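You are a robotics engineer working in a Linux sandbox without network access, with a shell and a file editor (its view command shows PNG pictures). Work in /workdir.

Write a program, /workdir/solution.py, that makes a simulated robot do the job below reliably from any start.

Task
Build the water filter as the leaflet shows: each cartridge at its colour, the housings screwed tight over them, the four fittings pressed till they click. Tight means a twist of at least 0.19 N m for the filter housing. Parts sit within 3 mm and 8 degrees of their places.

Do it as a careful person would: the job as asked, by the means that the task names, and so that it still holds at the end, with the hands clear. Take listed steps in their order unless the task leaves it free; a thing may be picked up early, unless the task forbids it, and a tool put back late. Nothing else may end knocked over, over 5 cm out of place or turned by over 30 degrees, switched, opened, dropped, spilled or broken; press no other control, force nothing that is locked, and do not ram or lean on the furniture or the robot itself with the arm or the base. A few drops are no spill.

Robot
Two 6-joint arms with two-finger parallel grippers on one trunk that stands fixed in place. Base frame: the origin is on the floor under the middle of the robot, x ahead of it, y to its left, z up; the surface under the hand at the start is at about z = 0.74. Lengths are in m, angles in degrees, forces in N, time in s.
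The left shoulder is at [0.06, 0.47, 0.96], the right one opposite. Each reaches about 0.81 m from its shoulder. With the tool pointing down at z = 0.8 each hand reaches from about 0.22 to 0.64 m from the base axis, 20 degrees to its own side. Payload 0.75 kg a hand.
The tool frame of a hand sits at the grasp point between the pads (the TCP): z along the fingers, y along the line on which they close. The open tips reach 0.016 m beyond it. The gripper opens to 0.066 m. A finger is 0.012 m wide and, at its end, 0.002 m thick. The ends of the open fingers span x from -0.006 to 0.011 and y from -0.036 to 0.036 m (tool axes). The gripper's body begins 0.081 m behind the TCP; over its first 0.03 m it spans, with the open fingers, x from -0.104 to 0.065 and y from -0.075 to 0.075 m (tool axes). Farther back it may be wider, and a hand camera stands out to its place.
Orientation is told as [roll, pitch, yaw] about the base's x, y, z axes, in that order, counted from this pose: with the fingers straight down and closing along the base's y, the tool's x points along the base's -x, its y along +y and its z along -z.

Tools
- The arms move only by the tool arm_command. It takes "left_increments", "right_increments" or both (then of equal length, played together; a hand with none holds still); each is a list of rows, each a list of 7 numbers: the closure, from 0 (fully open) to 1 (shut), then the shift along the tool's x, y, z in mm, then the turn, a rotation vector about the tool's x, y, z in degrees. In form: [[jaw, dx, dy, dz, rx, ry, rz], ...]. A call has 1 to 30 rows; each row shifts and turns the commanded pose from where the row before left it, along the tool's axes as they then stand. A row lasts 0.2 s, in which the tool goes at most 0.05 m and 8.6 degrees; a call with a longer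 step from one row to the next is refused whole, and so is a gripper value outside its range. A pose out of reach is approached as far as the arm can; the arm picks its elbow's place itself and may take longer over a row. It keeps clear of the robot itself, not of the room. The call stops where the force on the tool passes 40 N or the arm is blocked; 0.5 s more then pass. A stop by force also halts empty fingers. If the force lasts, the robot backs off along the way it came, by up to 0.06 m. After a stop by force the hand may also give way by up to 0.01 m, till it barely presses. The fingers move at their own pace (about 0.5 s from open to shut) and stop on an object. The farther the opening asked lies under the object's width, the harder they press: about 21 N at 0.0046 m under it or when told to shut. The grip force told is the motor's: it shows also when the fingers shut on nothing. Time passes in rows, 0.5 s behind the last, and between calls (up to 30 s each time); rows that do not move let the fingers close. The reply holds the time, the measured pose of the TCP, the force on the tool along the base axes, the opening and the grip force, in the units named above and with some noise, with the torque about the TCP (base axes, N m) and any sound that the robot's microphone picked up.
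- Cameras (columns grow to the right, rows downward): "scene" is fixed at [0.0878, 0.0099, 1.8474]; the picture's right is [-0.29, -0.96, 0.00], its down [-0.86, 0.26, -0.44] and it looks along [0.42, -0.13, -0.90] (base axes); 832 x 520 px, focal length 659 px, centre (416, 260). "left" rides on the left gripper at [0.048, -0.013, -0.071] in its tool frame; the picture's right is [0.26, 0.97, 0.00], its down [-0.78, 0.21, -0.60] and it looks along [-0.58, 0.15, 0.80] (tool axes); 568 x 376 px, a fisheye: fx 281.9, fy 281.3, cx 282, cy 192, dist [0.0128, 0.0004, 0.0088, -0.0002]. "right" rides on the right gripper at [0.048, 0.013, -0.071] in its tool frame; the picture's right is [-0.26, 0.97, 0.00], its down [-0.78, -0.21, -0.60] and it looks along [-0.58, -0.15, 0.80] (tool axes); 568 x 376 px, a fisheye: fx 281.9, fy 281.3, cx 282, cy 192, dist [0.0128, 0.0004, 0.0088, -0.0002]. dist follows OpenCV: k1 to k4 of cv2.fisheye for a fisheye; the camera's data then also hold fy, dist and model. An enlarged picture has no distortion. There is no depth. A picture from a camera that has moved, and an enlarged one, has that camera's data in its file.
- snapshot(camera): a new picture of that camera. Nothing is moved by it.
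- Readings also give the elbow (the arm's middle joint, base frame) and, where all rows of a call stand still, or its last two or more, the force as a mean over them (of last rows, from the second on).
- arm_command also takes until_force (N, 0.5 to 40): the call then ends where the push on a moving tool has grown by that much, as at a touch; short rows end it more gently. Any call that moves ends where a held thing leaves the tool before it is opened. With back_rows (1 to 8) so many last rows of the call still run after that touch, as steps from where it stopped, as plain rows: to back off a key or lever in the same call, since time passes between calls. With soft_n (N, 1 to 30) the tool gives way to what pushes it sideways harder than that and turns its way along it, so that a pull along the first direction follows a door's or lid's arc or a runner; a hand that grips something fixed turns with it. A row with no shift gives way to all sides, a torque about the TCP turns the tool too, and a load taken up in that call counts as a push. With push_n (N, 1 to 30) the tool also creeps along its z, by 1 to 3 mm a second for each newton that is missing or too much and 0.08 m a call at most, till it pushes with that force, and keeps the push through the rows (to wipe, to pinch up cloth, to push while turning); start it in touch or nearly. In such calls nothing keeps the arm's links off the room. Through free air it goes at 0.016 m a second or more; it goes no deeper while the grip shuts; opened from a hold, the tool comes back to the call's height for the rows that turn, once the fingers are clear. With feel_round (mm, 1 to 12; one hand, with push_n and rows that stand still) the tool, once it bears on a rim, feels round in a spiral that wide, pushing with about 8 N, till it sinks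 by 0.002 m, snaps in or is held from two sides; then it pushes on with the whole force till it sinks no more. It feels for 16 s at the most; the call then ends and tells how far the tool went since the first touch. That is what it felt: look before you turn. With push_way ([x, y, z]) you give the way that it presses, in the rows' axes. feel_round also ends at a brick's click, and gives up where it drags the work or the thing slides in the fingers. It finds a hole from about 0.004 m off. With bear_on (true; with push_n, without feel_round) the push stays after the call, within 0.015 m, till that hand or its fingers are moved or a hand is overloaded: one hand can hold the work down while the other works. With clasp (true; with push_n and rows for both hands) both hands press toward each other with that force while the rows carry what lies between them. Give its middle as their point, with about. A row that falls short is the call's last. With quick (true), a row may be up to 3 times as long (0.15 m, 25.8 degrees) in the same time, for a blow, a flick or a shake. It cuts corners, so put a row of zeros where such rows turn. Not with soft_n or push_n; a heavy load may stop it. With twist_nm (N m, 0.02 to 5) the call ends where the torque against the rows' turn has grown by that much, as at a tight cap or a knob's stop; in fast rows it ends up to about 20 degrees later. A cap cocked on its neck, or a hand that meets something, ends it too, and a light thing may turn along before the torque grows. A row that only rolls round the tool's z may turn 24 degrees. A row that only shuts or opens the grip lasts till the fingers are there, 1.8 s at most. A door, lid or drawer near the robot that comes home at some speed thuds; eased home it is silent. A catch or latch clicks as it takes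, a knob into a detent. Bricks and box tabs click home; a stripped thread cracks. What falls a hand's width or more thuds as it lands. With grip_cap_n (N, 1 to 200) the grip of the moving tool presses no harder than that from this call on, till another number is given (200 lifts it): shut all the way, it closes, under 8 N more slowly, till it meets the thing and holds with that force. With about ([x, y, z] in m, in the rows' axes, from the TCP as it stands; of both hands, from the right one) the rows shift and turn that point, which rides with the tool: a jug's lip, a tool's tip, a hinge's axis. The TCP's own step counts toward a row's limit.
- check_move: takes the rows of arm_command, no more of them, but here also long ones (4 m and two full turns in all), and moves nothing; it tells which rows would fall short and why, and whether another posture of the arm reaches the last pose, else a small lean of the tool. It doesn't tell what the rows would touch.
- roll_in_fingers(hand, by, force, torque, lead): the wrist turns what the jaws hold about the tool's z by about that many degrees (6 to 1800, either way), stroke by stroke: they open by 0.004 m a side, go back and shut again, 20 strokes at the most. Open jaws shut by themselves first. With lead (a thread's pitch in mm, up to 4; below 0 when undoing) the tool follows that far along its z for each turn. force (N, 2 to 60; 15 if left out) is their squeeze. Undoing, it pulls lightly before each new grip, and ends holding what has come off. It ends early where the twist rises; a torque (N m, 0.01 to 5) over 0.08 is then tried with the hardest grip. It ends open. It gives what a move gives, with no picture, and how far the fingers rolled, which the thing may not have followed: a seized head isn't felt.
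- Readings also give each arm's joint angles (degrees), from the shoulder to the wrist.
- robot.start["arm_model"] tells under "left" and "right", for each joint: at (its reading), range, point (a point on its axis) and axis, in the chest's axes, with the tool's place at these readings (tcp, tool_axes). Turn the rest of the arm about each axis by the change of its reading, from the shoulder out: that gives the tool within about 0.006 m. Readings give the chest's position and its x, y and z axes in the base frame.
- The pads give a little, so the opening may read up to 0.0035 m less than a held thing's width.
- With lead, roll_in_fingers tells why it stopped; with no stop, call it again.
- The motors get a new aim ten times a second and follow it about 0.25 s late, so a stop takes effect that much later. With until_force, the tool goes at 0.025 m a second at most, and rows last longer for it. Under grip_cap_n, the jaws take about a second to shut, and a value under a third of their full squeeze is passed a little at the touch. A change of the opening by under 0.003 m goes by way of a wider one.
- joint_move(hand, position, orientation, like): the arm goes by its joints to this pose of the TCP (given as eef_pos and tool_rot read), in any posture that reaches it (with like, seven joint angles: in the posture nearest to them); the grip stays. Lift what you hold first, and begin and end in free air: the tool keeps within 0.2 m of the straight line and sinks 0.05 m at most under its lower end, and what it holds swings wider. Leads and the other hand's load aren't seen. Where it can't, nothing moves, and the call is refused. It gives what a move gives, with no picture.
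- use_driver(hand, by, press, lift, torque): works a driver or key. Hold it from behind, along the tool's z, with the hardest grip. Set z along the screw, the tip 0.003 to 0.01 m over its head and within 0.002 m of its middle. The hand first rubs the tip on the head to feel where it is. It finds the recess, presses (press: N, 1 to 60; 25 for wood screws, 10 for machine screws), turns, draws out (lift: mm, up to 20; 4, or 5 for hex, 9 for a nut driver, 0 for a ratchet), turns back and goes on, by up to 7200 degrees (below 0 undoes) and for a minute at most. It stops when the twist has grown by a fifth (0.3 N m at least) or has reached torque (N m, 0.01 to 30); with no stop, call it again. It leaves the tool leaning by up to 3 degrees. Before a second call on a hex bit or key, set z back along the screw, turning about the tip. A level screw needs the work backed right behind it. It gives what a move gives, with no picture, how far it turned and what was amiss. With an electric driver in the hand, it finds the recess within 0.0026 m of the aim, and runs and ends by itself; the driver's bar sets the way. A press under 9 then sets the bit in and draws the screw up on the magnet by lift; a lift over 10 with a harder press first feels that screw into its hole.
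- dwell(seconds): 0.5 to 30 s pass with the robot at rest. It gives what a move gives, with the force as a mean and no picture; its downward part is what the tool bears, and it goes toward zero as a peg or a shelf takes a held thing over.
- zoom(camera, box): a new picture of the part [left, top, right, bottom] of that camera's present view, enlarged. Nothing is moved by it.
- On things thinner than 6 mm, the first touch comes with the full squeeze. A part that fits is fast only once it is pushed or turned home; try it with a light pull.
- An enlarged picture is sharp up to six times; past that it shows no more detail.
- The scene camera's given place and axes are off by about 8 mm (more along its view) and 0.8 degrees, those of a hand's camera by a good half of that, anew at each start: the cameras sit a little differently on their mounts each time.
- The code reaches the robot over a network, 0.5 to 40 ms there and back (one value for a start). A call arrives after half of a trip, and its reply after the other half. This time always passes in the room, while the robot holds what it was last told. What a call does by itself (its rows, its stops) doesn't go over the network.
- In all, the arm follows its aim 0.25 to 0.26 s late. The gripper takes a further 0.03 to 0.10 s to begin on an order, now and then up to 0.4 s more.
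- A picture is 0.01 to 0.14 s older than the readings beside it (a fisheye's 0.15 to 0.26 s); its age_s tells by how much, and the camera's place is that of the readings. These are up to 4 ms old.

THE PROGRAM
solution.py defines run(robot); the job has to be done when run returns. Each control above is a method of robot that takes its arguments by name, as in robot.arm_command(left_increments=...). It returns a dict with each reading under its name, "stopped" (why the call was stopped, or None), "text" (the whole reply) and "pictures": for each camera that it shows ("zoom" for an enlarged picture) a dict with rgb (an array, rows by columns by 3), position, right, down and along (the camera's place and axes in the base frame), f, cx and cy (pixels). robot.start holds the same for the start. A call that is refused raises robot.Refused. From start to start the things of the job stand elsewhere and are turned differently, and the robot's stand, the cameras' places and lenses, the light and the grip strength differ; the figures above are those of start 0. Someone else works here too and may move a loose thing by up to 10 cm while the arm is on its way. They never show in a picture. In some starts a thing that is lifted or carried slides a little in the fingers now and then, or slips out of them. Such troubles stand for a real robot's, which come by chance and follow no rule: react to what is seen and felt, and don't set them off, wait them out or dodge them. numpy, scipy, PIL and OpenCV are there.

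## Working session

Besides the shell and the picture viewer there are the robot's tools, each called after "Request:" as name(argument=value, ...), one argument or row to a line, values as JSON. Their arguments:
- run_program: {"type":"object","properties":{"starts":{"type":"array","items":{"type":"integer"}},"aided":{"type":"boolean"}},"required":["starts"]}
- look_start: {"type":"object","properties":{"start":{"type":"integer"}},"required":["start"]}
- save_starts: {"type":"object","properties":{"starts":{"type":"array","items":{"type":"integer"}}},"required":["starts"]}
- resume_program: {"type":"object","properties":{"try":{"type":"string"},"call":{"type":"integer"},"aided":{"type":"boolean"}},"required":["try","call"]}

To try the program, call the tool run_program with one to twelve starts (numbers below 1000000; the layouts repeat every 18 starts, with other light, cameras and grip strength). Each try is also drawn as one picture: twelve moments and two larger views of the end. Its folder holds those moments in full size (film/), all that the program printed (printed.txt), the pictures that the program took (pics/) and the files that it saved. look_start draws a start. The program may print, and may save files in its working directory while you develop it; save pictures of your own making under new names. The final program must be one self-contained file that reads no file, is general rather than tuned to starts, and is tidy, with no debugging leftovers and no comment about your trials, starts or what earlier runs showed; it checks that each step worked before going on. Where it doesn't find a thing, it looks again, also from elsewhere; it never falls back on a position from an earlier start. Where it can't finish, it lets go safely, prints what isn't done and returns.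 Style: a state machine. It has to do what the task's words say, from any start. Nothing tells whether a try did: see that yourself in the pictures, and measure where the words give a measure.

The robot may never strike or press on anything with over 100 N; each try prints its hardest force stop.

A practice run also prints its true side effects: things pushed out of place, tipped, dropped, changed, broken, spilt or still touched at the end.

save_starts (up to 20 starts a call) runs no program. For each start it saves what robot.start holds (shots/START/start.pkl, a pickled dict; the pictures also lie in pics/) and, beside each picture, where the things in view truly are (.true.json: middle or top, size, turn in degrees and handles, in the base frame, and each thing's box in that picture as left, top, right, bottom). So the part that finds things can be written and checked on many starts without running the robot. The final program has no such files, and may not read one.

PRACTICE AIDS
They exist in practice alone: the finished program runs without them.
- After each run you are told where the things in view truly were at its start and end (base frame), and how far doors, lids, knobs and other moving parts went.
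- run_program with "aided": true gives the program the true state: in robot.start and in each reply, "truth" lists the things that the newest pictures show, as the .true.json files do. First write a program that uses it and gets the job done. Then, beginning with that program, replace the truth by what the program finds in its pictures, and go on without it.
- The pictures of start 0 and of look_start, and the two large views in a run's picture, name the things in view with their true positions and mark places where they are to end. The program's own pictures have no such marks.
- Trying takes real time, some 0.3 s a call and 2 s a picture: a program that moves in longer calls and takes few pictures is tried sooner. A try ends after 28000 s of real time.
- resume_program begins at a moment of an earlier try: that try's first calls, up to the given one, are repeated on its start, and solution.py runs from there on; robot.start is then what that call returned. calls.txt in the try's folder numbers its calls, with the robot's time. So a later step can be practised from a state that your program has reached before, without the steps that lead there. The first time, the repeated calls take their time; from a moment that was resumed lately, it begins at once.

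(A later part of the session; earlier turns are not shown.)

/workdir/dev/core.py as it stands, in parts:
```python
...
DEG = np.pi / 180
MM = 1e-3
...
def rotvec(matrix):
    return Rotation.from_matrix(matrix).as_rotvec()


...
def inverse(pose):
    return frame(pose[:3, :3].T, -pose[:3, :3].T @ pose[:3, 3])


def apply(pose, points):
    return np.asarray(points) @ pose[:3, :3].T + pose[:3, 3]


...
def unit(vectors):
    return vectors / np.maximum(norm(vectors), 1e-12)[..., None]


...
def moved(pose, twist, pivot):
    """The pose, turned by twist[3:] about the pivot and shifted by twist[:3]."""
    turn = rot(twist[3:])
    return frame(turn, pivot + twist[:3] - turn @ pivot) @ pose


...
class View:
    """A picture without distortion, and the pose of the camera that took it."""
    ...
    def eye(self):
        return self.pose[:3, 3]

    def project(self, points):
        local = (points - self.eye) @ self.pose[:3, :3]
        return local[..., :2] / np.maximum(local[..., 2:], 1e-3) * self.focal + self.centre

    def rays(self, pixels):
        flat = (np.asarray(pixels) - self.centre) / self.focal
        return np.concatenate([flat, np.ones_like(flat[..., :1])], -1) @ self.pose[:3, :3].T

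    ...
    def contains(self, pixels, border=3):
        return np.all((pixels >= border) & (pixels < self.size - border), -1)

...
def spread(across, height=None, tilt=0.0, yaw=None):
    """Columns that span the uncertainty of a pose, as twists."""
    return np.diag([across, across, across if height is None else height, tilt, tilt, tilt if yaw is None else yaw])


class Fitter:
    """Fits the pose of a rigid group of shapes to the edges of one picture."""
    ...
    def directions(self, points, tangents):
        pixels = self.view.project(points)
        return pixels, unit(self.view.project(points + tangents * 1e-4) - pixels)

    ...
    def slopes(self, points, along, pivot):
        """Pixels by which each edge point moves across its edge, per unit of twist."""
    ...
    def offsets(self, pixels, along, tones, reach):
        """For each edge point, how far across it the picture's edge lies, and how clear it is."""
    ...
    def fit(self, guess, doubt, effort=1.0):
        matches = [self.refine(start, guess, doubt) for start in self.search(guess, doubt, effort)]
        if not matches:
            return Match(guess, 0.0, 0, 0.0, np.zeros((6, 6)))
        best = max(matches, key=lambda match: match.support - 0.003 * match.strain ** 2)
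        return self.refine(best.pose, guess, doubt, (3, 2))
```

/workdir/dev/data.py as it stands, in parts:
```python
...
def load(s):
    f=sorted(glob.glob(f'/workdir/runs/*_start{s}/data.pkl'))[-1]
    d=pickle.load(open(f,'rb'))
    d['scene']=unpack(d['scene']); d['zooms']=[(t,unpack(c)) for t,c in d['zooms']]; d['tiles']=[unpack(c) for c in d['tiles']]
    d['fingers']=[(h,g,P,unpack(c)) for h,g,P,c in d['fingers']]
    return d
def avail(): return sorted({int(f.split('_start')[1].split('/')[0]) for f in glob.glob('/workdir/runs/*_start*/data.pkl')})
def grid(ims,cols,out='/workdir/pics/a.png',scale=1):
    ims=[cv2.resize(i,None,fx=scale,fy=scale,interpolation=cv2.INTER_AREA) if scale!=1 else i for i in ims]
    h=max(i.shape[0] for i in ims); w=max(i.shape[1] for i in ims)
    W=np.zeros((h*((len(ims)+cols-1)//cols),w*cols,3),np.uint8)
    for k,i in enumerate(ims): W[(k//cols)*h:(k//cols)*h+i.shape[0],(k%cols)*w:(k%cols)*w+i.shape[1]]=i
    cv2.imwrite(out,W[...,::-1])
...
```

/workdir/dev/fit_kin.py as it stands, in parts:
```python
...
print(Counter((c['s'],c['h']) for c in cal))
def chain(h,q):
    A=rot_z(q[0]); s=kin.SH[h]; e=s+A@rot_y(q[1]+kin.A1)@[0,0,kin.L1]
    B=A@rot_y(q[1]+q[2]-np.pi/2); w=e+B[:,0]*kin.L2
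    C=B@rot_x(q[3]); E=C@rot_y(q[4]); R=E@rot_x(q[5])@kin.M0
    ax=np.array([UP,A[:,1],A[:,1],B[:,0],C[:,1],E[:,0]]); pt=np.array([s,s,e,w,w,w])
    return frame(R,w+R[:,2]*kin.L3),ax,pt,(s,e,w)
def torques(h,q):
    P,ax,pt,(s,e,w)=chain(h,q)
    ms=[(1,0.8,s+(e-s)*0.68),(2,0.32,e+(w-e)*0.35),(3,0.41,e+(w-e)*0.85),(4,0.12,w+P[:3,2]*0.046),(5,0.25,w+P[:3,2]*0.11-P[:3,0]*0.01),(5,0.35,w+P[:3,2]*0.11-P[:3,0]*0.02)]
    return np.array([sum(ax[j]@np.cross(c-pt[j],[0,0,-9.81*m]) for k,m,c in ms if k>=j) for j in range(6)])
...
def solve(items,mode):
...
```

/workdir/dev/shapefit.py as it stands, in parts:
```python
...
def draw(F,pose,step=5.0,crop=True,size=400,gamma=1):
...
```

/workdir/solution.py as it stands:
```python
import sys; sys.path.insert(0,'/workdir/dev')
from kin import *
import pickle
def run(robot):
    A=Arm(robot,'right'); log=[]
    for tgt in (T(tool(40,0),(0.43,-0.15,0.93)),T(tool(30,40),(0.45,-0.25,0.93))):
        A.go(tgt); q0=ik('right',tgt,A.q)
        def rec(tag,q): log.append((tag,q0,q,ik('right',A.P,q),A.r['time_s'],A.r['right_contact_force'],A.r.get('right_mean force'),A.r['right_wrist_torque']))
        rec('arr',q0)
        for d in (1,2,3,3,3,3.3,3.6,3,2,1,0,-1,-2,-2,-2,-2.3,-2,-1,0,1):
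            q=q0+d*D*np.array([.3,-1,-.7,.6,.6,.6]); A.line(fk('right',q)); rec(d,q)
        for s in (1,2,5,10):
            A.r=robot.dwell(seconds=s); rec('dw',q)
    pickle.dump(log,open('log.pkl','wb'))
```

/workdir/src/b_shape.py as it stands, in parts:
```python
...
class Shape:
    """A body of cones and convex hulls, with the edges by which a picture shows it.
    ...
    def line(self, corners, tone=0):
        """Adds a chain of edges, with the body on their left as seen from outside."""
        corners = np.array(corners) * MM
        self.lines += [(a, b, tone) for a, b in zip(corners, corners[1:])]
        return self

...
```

View /workdir/pics/a.png

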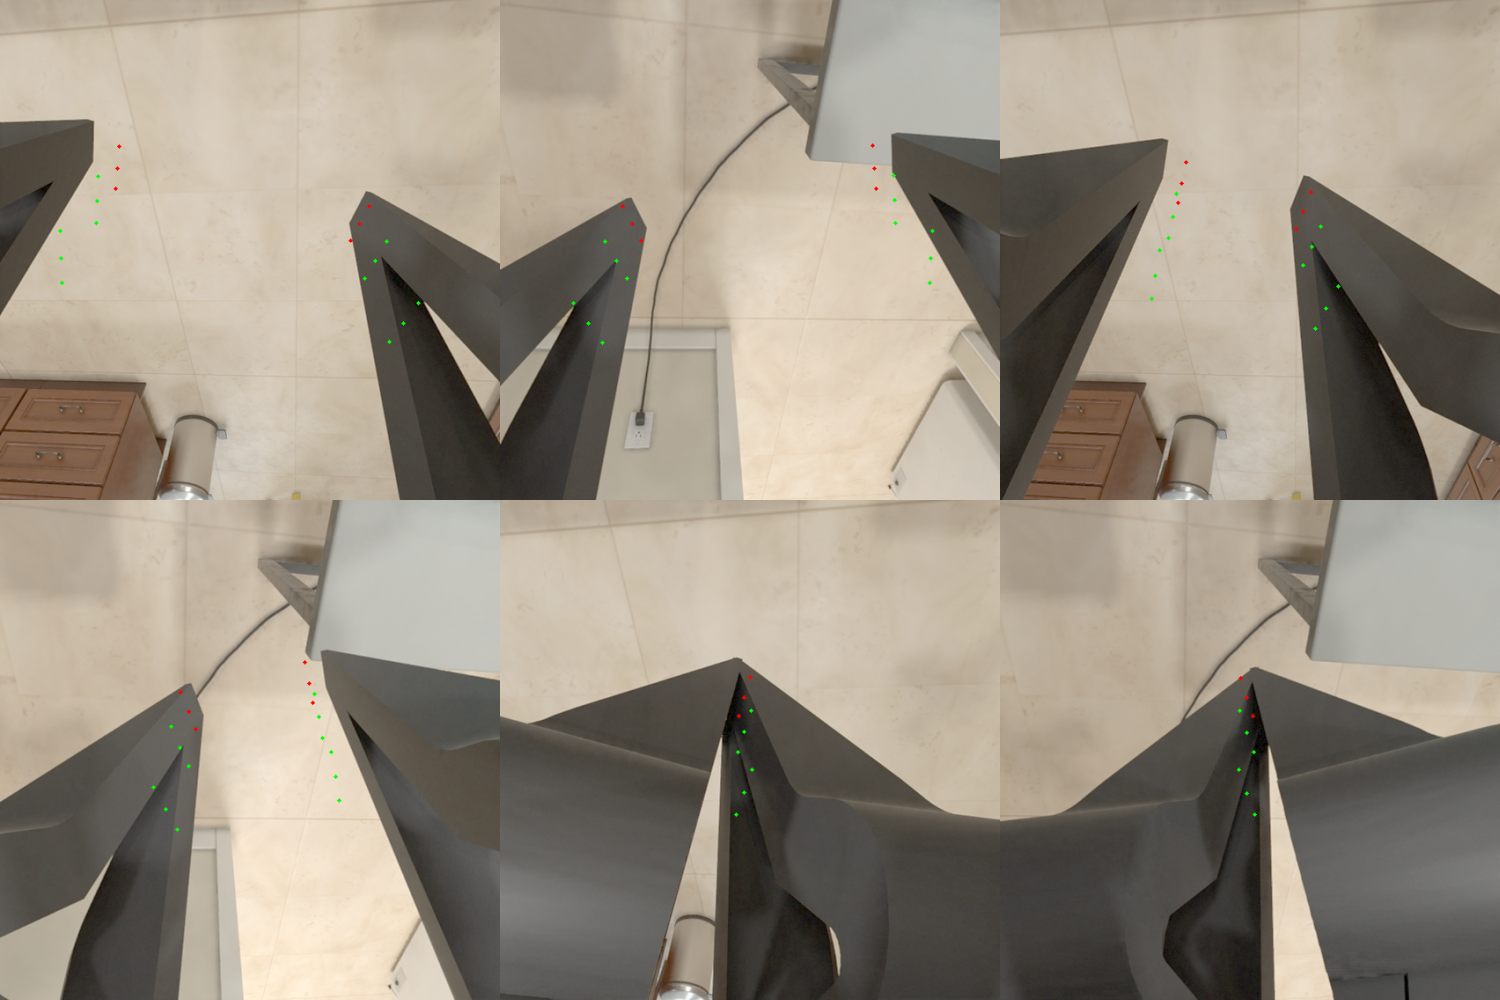

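```bash
cd /workdir/dev && python3 - <<'EOF'
from core import *
import data
d=data.load(0); V={}
for h,g,P,c in d['fingers']:
    if h=='left': v=View(c); v.pose=inverse(P)@v.pose; V[round(g,2)]=(v,g)
def tri(sy,obs):
    A=np.zeros((3,3)); b=np.zeros(3)
    for k,px in obs.items():
        v,g=V[k]; r=unit(v.rays(np.array(px)/.88)); o=v.eye-[0,sy*g/2,0]; M=np.eye(3)-np.outer(r,r); A+=M; b+=M@o
    return np.round(np.linalg.solve(A,b)*1000,1)
print('A top',tri(-1,{.07:(93,122),.03:(167,140)}),'A bottom',tri(-1,{.07:(93,160),.03:(163,177)}),'A hole tip',tri(-1,{.07:(53,181),.03:(139,200)}))
print('B top',tri(1,{.07:(367,191),.03:(306,176)}),'B bottom',tri(1,{.07:(350,223),.03:(291,209)}),'B hole tip',tri(1,{.07:(382,257),.03:(311,240)}))
ims=[]
for s in (0,3):
  for h,g,P,c in data.load(s)['fingers'][:4:2]:
    im=(255*(c['rgb']/255.)**0.45).astype(np.uint8); ims.append(cv2.resize(im[110:330,20:480],None,fx=1.7,fy=1.7,interpolation=cv2.INTER_CUBIC))
data.grid(ims,2)
EOF
```

```text
A top [12.4 -4.8 11.6] A bottom [ 3.5 -4.5 10.9] A hole tip [ 6.3 -6.7 -6. ]
B top [10.9 -3.5 14.1] B bottom [ 1.8 -4.5 12.4] B hole tip [ 6.1 -3.6 -6.9]
```

View /workdir/pics/a.png

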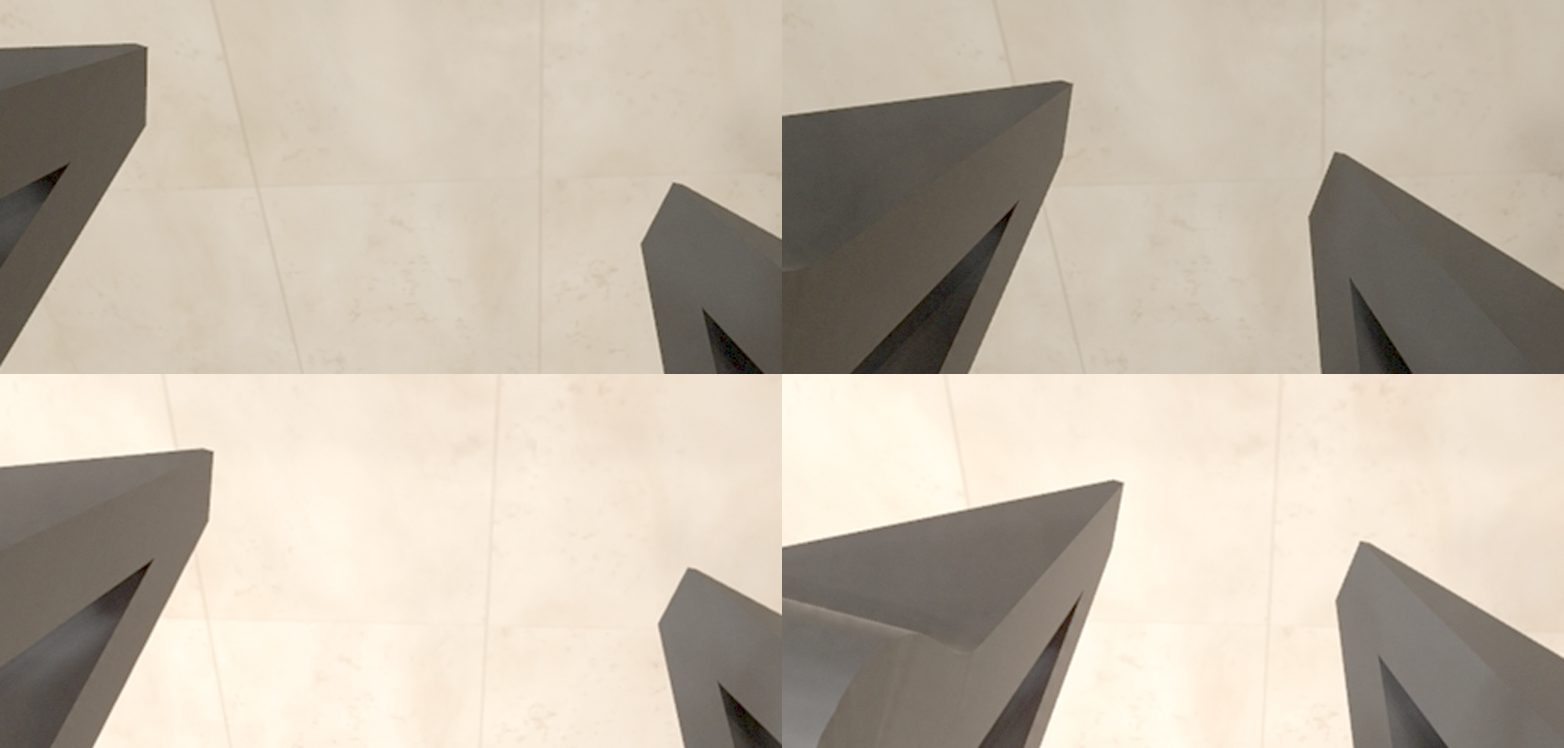

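```bash
cd /workdir/dev && cat > fit_finger.py <<'EOF'
from shapefit import *
import pickle
par=dict(x1=-1.5,x2=8,y0=0.3,y1=2.5,xa=-20,xb=24,t0=1.5,xo=23,t1=17,xh=3,zh=-3,ha=-10,hb=14)
ZB=-34
def lines(p):
    yin=lambda z:p['y0']+(p['y1']-p['y0'])*(16-z)/(16-ZB)
    a=(p['x1'],p['y0'],16); b=(p['x2'],p['y0'],16); hz=(p['xh'],yin(p['zh']),p['zh'])
    return np.array([[(p['xa'],p['y1'],ZB),a],[a,b],[(p['x2'],p['y0']+p['t0'],16),(p['xo'],p['t1'],ZB)],[b,(p['xb'],p['y1'],ZB)],[hz,(p['ha'],p['y1'],ZB)],[hz,(p['hb'],p['y1'],ZB)]])
def shape(p,g,use=(0,1,2)):
    S=Shape()
    for sy in (1,-1):
        for k in use:
            a,b=(lines(p)[k]+[0,g*500,0])*[1,sy,1]; S.line([a,b][::sy],0)
    return S
items=[]
for s in data.avail():
    F=data.load(s)['fingers']
    for hand in ('left','right'):
        vs=[]
        for h,g,P,c in F:
            if h==hand and g>0.01: v=View(c); v.pose=inverse(P)@v.pose; vs.append((v,g))
        m=Fitter(vs[0][0],[(shape(par,vs[0][1]),np.eye(4))],(0,0,0)).fit(np.eye(4),spread(.005,tilt=.012),3)
        items.append([s,hand,vs,m.pose,m.support])
print(np.round([i[4] for i in items],2))
keys=list(par); ts=np.linspace(0.04,0.96,30)[:,None]
def pts(p,g,pose):
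    L=lines(p); P=(L[:,None,0]+(L[:,None,1]-L[:,None,0])*ts).reshape(-1,3); T=np.repeat(unit(L[:,1]-L[:,0]),len(ts),0)
    P=np.vstack([(P+[0,g*500,0])*[1,sy,1] for sy in (1,-1)])*MM; T=np.vstack([T*[1,sy,1] for sy in (1,-1)])
    return apply(pose,P),T@pose[:3,:3].T
wl=np.tile(np.repeat([1,.5,1,.3,.5,.5],len(ts)),2)
prior=np.linalg.inv(spread(.0045,tilt=.45*DEG))**2
for it,reach in enumerate((14,12,9,7,5,4,3,3,2,2,2,2)):
    H=np.eye(len(keys))/10**2; G=np.zeros(len(keys)); keep=[]; st=[]
    for item in items:
        s,hand,vs,pose,_=item; eye=vs[0][0].eye
        tw=np.r_[apply(pose,eye)-eye,rotvec(pose[:3,:3])]
        A=prior.copy(); a=-prior@tw; B=np.zeros((6,len(keys)))
        for v,g in vs:
            F=Fitter(v,[],(0,0,0)); P,T=pts(par,g,pose); px,al=F.directions(P,T); n=np.c_[-al[:,1],al[:,0]]
            off,cl=F.offsets(px,al,np.zeros(len(P)),reach); w=wl*cl*v.contains(px,6)*np.maximum(1-(off/(reach+.5))**2,0)**2*.3
            if it<2: w=w*(wl!=.3)
            J=np.array([np.sum((v.project(pts({**par,k:par[k]+.01},g,pose)[0])-px)*n,1)/.01 for k in keys]).T
            Jp=F.slopes(P,al,apply(pose,eye)); A+=Jp.T@(Jp*w[:,None]); a+=Jp.T@(w*off); B+=Jp.T@(J*w[:,None]); H+=J.T@(J*w[:,None]); G+=J.T@(w*off)
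            st.append([np.sum(x)/max(np.sum(y),1) for x,y in zip(((cl>.3)*(np.abs(off)<.7)*v.contains(px,6)).reshape(12,-1),v.contains(px,6).reshape(12,-1))])
        H-=B.T@np.linalg.solve(A,B); G-=B.T@np.linalg.solve(A,a); keep.append((A,a,B,eye))
    dx=np.linalg.solve(H,G)
    for k,x in zip(keys,dx): par[k]+=x
    for item,(A,a,B,eye) in zip(items,keep): item[3]=moved(item[3],np.linalg.solve(A,a-B@dx),apply(item[3],eye))
print(np.round(np.mean(st,0),2)); print({k:round(float(x),2) for k,x in par.items()},np.round(np.sqrt(np.diag(np.linalg.inv(H))),2))
E=[]
for s,hand,vs,pose,_ in items:
    C=vs[0][0].pose; e=inverse(C)@inverse(pose)@C; E.append(np.r_[e[:3,3]*1000,rotvec(e[:3,:3])/DEG])
    if s in (2,6,8,10,15): print(s,hand,np.round(E[-1],2))
print(np.mean(E,0).round(2),np.std(E,0).round(2))
data.grid([draw(Fitter(v,[(shape(par,g,range(6)),np.eye(4))],(0,0,0)),i[3],crop=False,size=500,gamma=.5) for i in items[4:7] for v,g in i[2]],3)
EOF
python3 fit_finger.py
```

```text
[0.47 0.55 0.56 0.51 0.67 0.64 0.53 0.55 0.5  0.56 0.63 0.58 0.48 0.56
 0.63 0.66 0.58 0.62 0.59 0.64 0.56 0.47 0.7  0.65 0.58 0.54 0.51 0.55]
[0.73 0.8  0.8  0.13 0.73 0.61 0.75 0.82 0.74 0.19 0.72 0.64]
{'x1': -1.84, 'x2': 8.31, 'y0': -0.06, 'y1': 4.86, 'xa': -19.81, 'xb': 23.87, 't0': 1.18, 'xo': 17.84, 't1': 23.79, 'xh': 1.9, 'zh': -1.87, 'ha': -9.74, 'hb': 8.2} [0.84 0.84 0.03 0.04 0.83 0.83 0.11 0.83 0.22 0.83 0.11 0.83 0.83]
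2 left [-2.11 -1.3  -4.63  0.62 -0.3   0.13]
2 right [-0.79  1.96 -1.75  0.08  0.26  0.09]
6 left [-2.51  0.18 -6.12  0.14 -0.35 -0.28]
6 right [-3.55  5.59  8.04  0.22 -0.2  -0.02]
8 left [ 4.52 -3.5   0.3   0.22 -0.02 -0.17]
8 right [ 2.26  2.95  1.93 -0.41  0.24 -0.07]
10 left [  2.47   8.46 -13.72  -0.46  -0.06   1.26]
10 right [ 2.98  1.18  4.03  0.11 -0.15  0.09]
15 left [-1.84  0.91  0.92  0.37 -0.19  0.36]
15 right [-2.34 -1.04  2.93 -0.34  0.02  0.03]
[ 0.79  1.14 -1.3   0.   -0.01  0.05] [3.85 3.37 6.54 0.41 0.45 0.49]
```

View /workdir/pics/a.png

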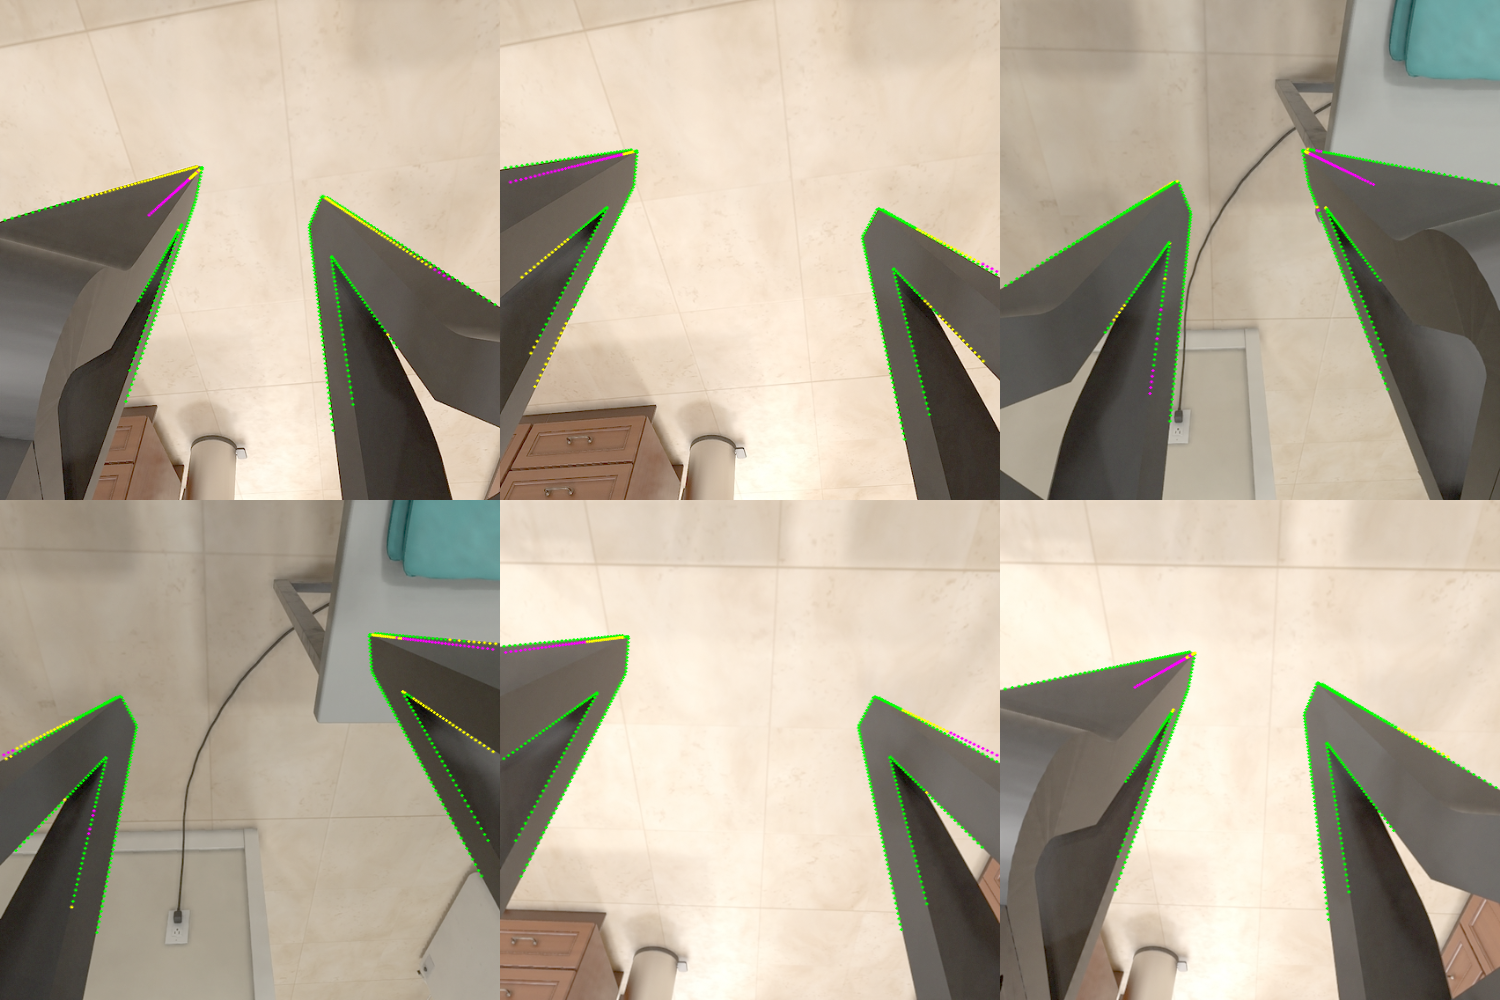

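```bash
cd /workdir/dev && sed -i "s/^par=dict.*/par=dict(x1=-1.84,x2=8.31,y0=0,y1=4.86,xa=-19.8,xb=17.8,t0=1.18,xo=17.84,t1=23.8,xh=1.9,zh=-1.87,ha=-9.74,hb=8.2)/; s/use=(0,1,2)/use=(0,1,2,4,5)/; s/(14,12,9,7,5,4,3,3,2,2,2,2)/(6,5,4,3,3,2,2,2)/" fit_finger.py && python3 fit_finger.py
```

```text
[0.97 0.95 0.97 0.96 0.95 0.92 0.98 0.97 0.97 0.97 0.95 0.94 0.97 0.97
 0.94 0.96 0.96 0.94 0.97 0.9  0.97 0.96 0.96 0.95 0.97 0.97 0.97 0.97]
[0.87 0.96 0.88 0.49 0.91 0.78 0.84 0.89 0.88 0.48 0.88 0.8 ]
{'x1': -1.04, 'x2': 8.95, 'y0': -0.04, 'y1': 4.93, 'xa': -19.04, 'xb': 18.74, 't0': 1.73, 'xo': 18.74, 't1': 23.77, 'xh': 2.72, 'zh': -1.81, 'ha': -8.93, 'hb': 9.02} [0.84 0.84 0.02 0.03 0.83 0.83 0.1  0.83 0.2  0.83 0.1  0.83 0.83]
2 left [-1.82 -2.11 -5.19  0.51 -0.34  0.16]
2 right [-0.98  1.24 -2.29  0.02  0.25  0.08]
6 left [-2.23 -0.51 -6.66  0.12 -0.38 -0.25]
6 right [-3.79  4.76  7.5   0.07 -0.18 -0.01]
8 left [ 4.82 -4.22 -0.22  0.2  -0.06 -0.16]
8 right [ 2.01  2.21  1.39 -0.48  0.27 -0.09]
10 left [0.25 2.63 3.31 0.09 0.14 0.17]
10 right [ 2.74  0.43  3.49  0.03 -0.12  0.09]
15 left [-1.58  0.23  0.37  0.35 -0.21  0.38]
15 right [-2.55 -1.74  2.4  -0.36  0.02  0.03]
[ 0.42  0.12  0.07  0.1  -0.05  0.03] [2.54 2.52 4.37 0.24 0.28 0.28]
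```

```bash
cd /workdir
grep -n "def zoom" -A14 runs/007_start8/solution.py; python3 -c "
import pickle
for s in (0,5):
  d=pickle.load(open(f'/workdir/shots/{s}/start.pkl','rb'))
  for k,c in d['pictures'].items(): print(k,{a:(b if a!='rgb' else b.shape) for a,b in c.items() if a not in('right','down','along','position')})
import json
t=json.load(open('/workdir/shots/0/pics/000_scene.true.json'))
print([ (x['name'],x['size']) for x in t['things']][9:])
"
```

```text
9:def zoom(robot,h,u,v,w):
10-    c=robot.start['pictures'][h]; a=fish(c,u-w,v); b=fish(c,u+w,v); y=np.clip((a[1]+b[1])/2,12,364)
11-    return robot.zoom(camera=h,box=[max(0,a[0]),y-10,min(568,b[0]),y+10])['pictures']['zoom']
12-def run(robot):
13-    arms={h:Arm(robot,h) for h in ('left','right')}
14-    def park(h):
15-        s=1 if h=='left' else -1; A=arms[h]
16-        d=A.cmd[:3,3]-SH[h]; d[2]=0
17-        A.line(T(p=-0.05*d/np.linalg.norm(d)+[0,0,max(0,1.03-A.cmd[2,3])])@A.cmd)
18-        A.go(T(tool(s*70),SH[h]+[0.28*np.cos(70*D),s*0.28*np.sin(70*D),0.1]))
19-    for h in arms: park(h)
20-    r=robot.snapshot(camera='scene'); sc=r['pictures']['scene']; truth=r['truth']
21-    out={'scene':pack(sc),'truth':truth,'zooms':[],'tiles':[]}
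22-    parts=[t for t in truth if 'size' in t and any(w in t['name'] for w in ['filter','cartridge','stopper','knob','elbow','spout']) and 'board' not in t['name']]
23-    for t in parts:
scene {'f': 658.6, 'cx': 416.0, 'cy': 260.0, 'age_s': 0.03, 'rgb': (520, 832, 3)}
right {'f': 281.9, 'cx': 282.0, 'cy': 192.0, 'fy': 281.3, 'dist': array([ 0.0128,  0.0004,  0.0088, -0.0002]), 'model': 'fisheye', 'age_s': 0.171, 'rgb': (376, 568, 3)}
left {'f': 281.9, 'cx': 282.0, 'cy': 192.0, 'fy': 281.3, 'dist': array([ 0.0128,  0.0004,  0.0088, -0.0002]), 'model': 'fisheye', 'age_s': 0.17, 'rgb': (376, 568, 3)}
scene {'f': 714.3, 'cx': 416.0, 'cy': 260.0, 'age_s': 0.087, 'rgb': (520, 832, 3)}
right {'f': 281.9, 'cx': 282.0, 'cy': 192.0, 'fy': 281.3, 'dist': array([ 0.0128,  0.0004,  0.0088, -0.0002]), 'model': 'fisheye', 'age_s': 0.238, 'rgb': (376, 568, 3)}
left {'f': 281.9, 'cx': 282.0, 'cy': 192.0, 'fy': 281.3, 'dist': array([ 0.0128,  0.0004,  0.0088, -0.0002]), 'model': 'fisheye', 'age_s': 0.241, 'rgb': (376, 568, 3)}Traceback (most recent call last):
  File "<string>", line 8, in <module>
    print([ (x['name'],x['size']) for x in t['things']][9:])
                       ~^^^^^^^^
KeyError: 'size'
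```

```bash
cd /workdir/dev && python3 - <<'EOF'
from core import *
import data
ims=[]
for s in (1,4,17,2):
    c=data.load(s)['scene']; ims.append(c['rgb'])
data.grid(ims,2,scale=.92)
EOF
```

```text
(no output)
```

View /workdir/pics/a.png

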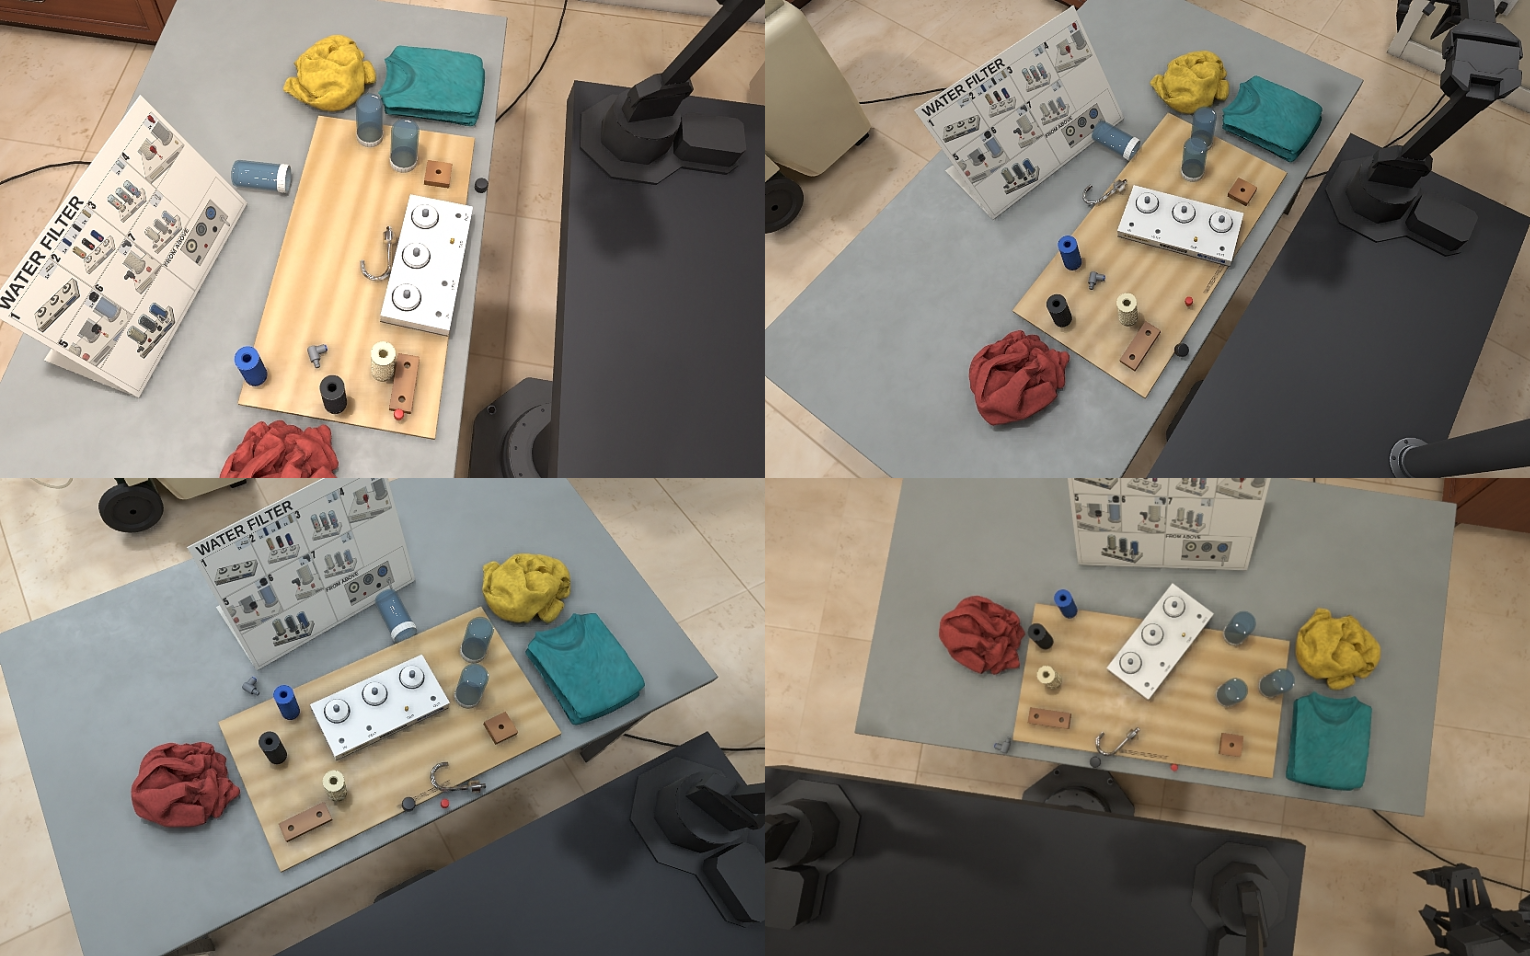

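```bash
cd /workdir/dev && sed -n 1,8p ../runs/007_start8/solution.py | cut -c1-220; python3 - <<'EOF' 2>&1 | tail -14
from core import *
import pickle,kin
src=open('fit_kin.py').read(); exec(src[src.index('def chain'):src.index('def torques')])
np.set_printoptions(precision=2,suppress=True,linewidth=200)
L=pickle.load(open('../runs/008_start0/log.pkl','rb'))
for part in (L[:25],L[25:]):
    X=[];Y=[]
    for tag,q0,q,r,t,f,mf,tq in part:
        P,ax,pt,_=chain('right',r); tau=np.sum(ax*(np.cross(P[:3,3]-pt,f)+tq),1); X.append((q-r)); Y.append(tau)
    X=np.array(X);Y=np.array(Y); print('q',r/DEG)
    for j in range(6):
        k,c=np.polyfit(X[:,j],Y[:,j],1); print(j,'kp %.1f c %.2f corr %.2f'%(-k,c,np.corrcoef(X[:,j],Y[:,j])[0,1]),'tau range %.2f %.2f'%(Y[:,j].min(),Y[:,j].max()))
EOF
```

```text
import sys; sys.path.insert(0,'/workdir/dev')
from kin import *
import pickle,time,cv2
def pack(c):
    c=dict(c); c['rgb']=cv2.imencode('.png',c['rgb'])[1]; return c
def campose(c): return T(np.c_[c['right'],c['down'],c['along']],c['position'])
def fish(c,u,v):
    r=np.hypot(u,v)+1e-9; th=np.arctan(r); return np.array([c['cx']+c['f']*th*u/r,c['cy']+c['f']*th*v/r])
q [41.17 29.18 72.9   0.11 78.32  1.44]
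0 kp 43.5 c -0.10 corr -0.28 tau range -0.59 0.42
1 kp 41.0 c -0.11 corr -0.77 tau range -1.80 1.79
2 kp 135.4 c 0.19 corr -0.81 tau range -2.09 2.62
3 kp 21.2 c 0.13 corr -0.55 tau range -0.29 0.23
4 kp -119.3 c 0.13 corr 0.42 tau range -1.56 1.84
5 kp 4.1 c -0.02 corr -0.50 tau range -0.05 0.05
q [ 29.6    2.82 121.94   1.32  15.04  -0.97]
0 kp 12.2 c -0.08 corr -0.12 tau range -0.71 0.63
1 kp 86.1 c -0.52 corr -0.93 tau range -1.42 2.48
2 kp 154.2 c 0.19 corr -0.93 tau range -1.97 2.18
3 kp -0.4 c -0.02 corr 0.11 tau range -0.08 0.05
4 kp -55.3 c -0.01 corr 0.70 tau range -0.86 0.63
5 kp 0.5 c -0.01 corr -0.19 tau range -0.08 0.06
```

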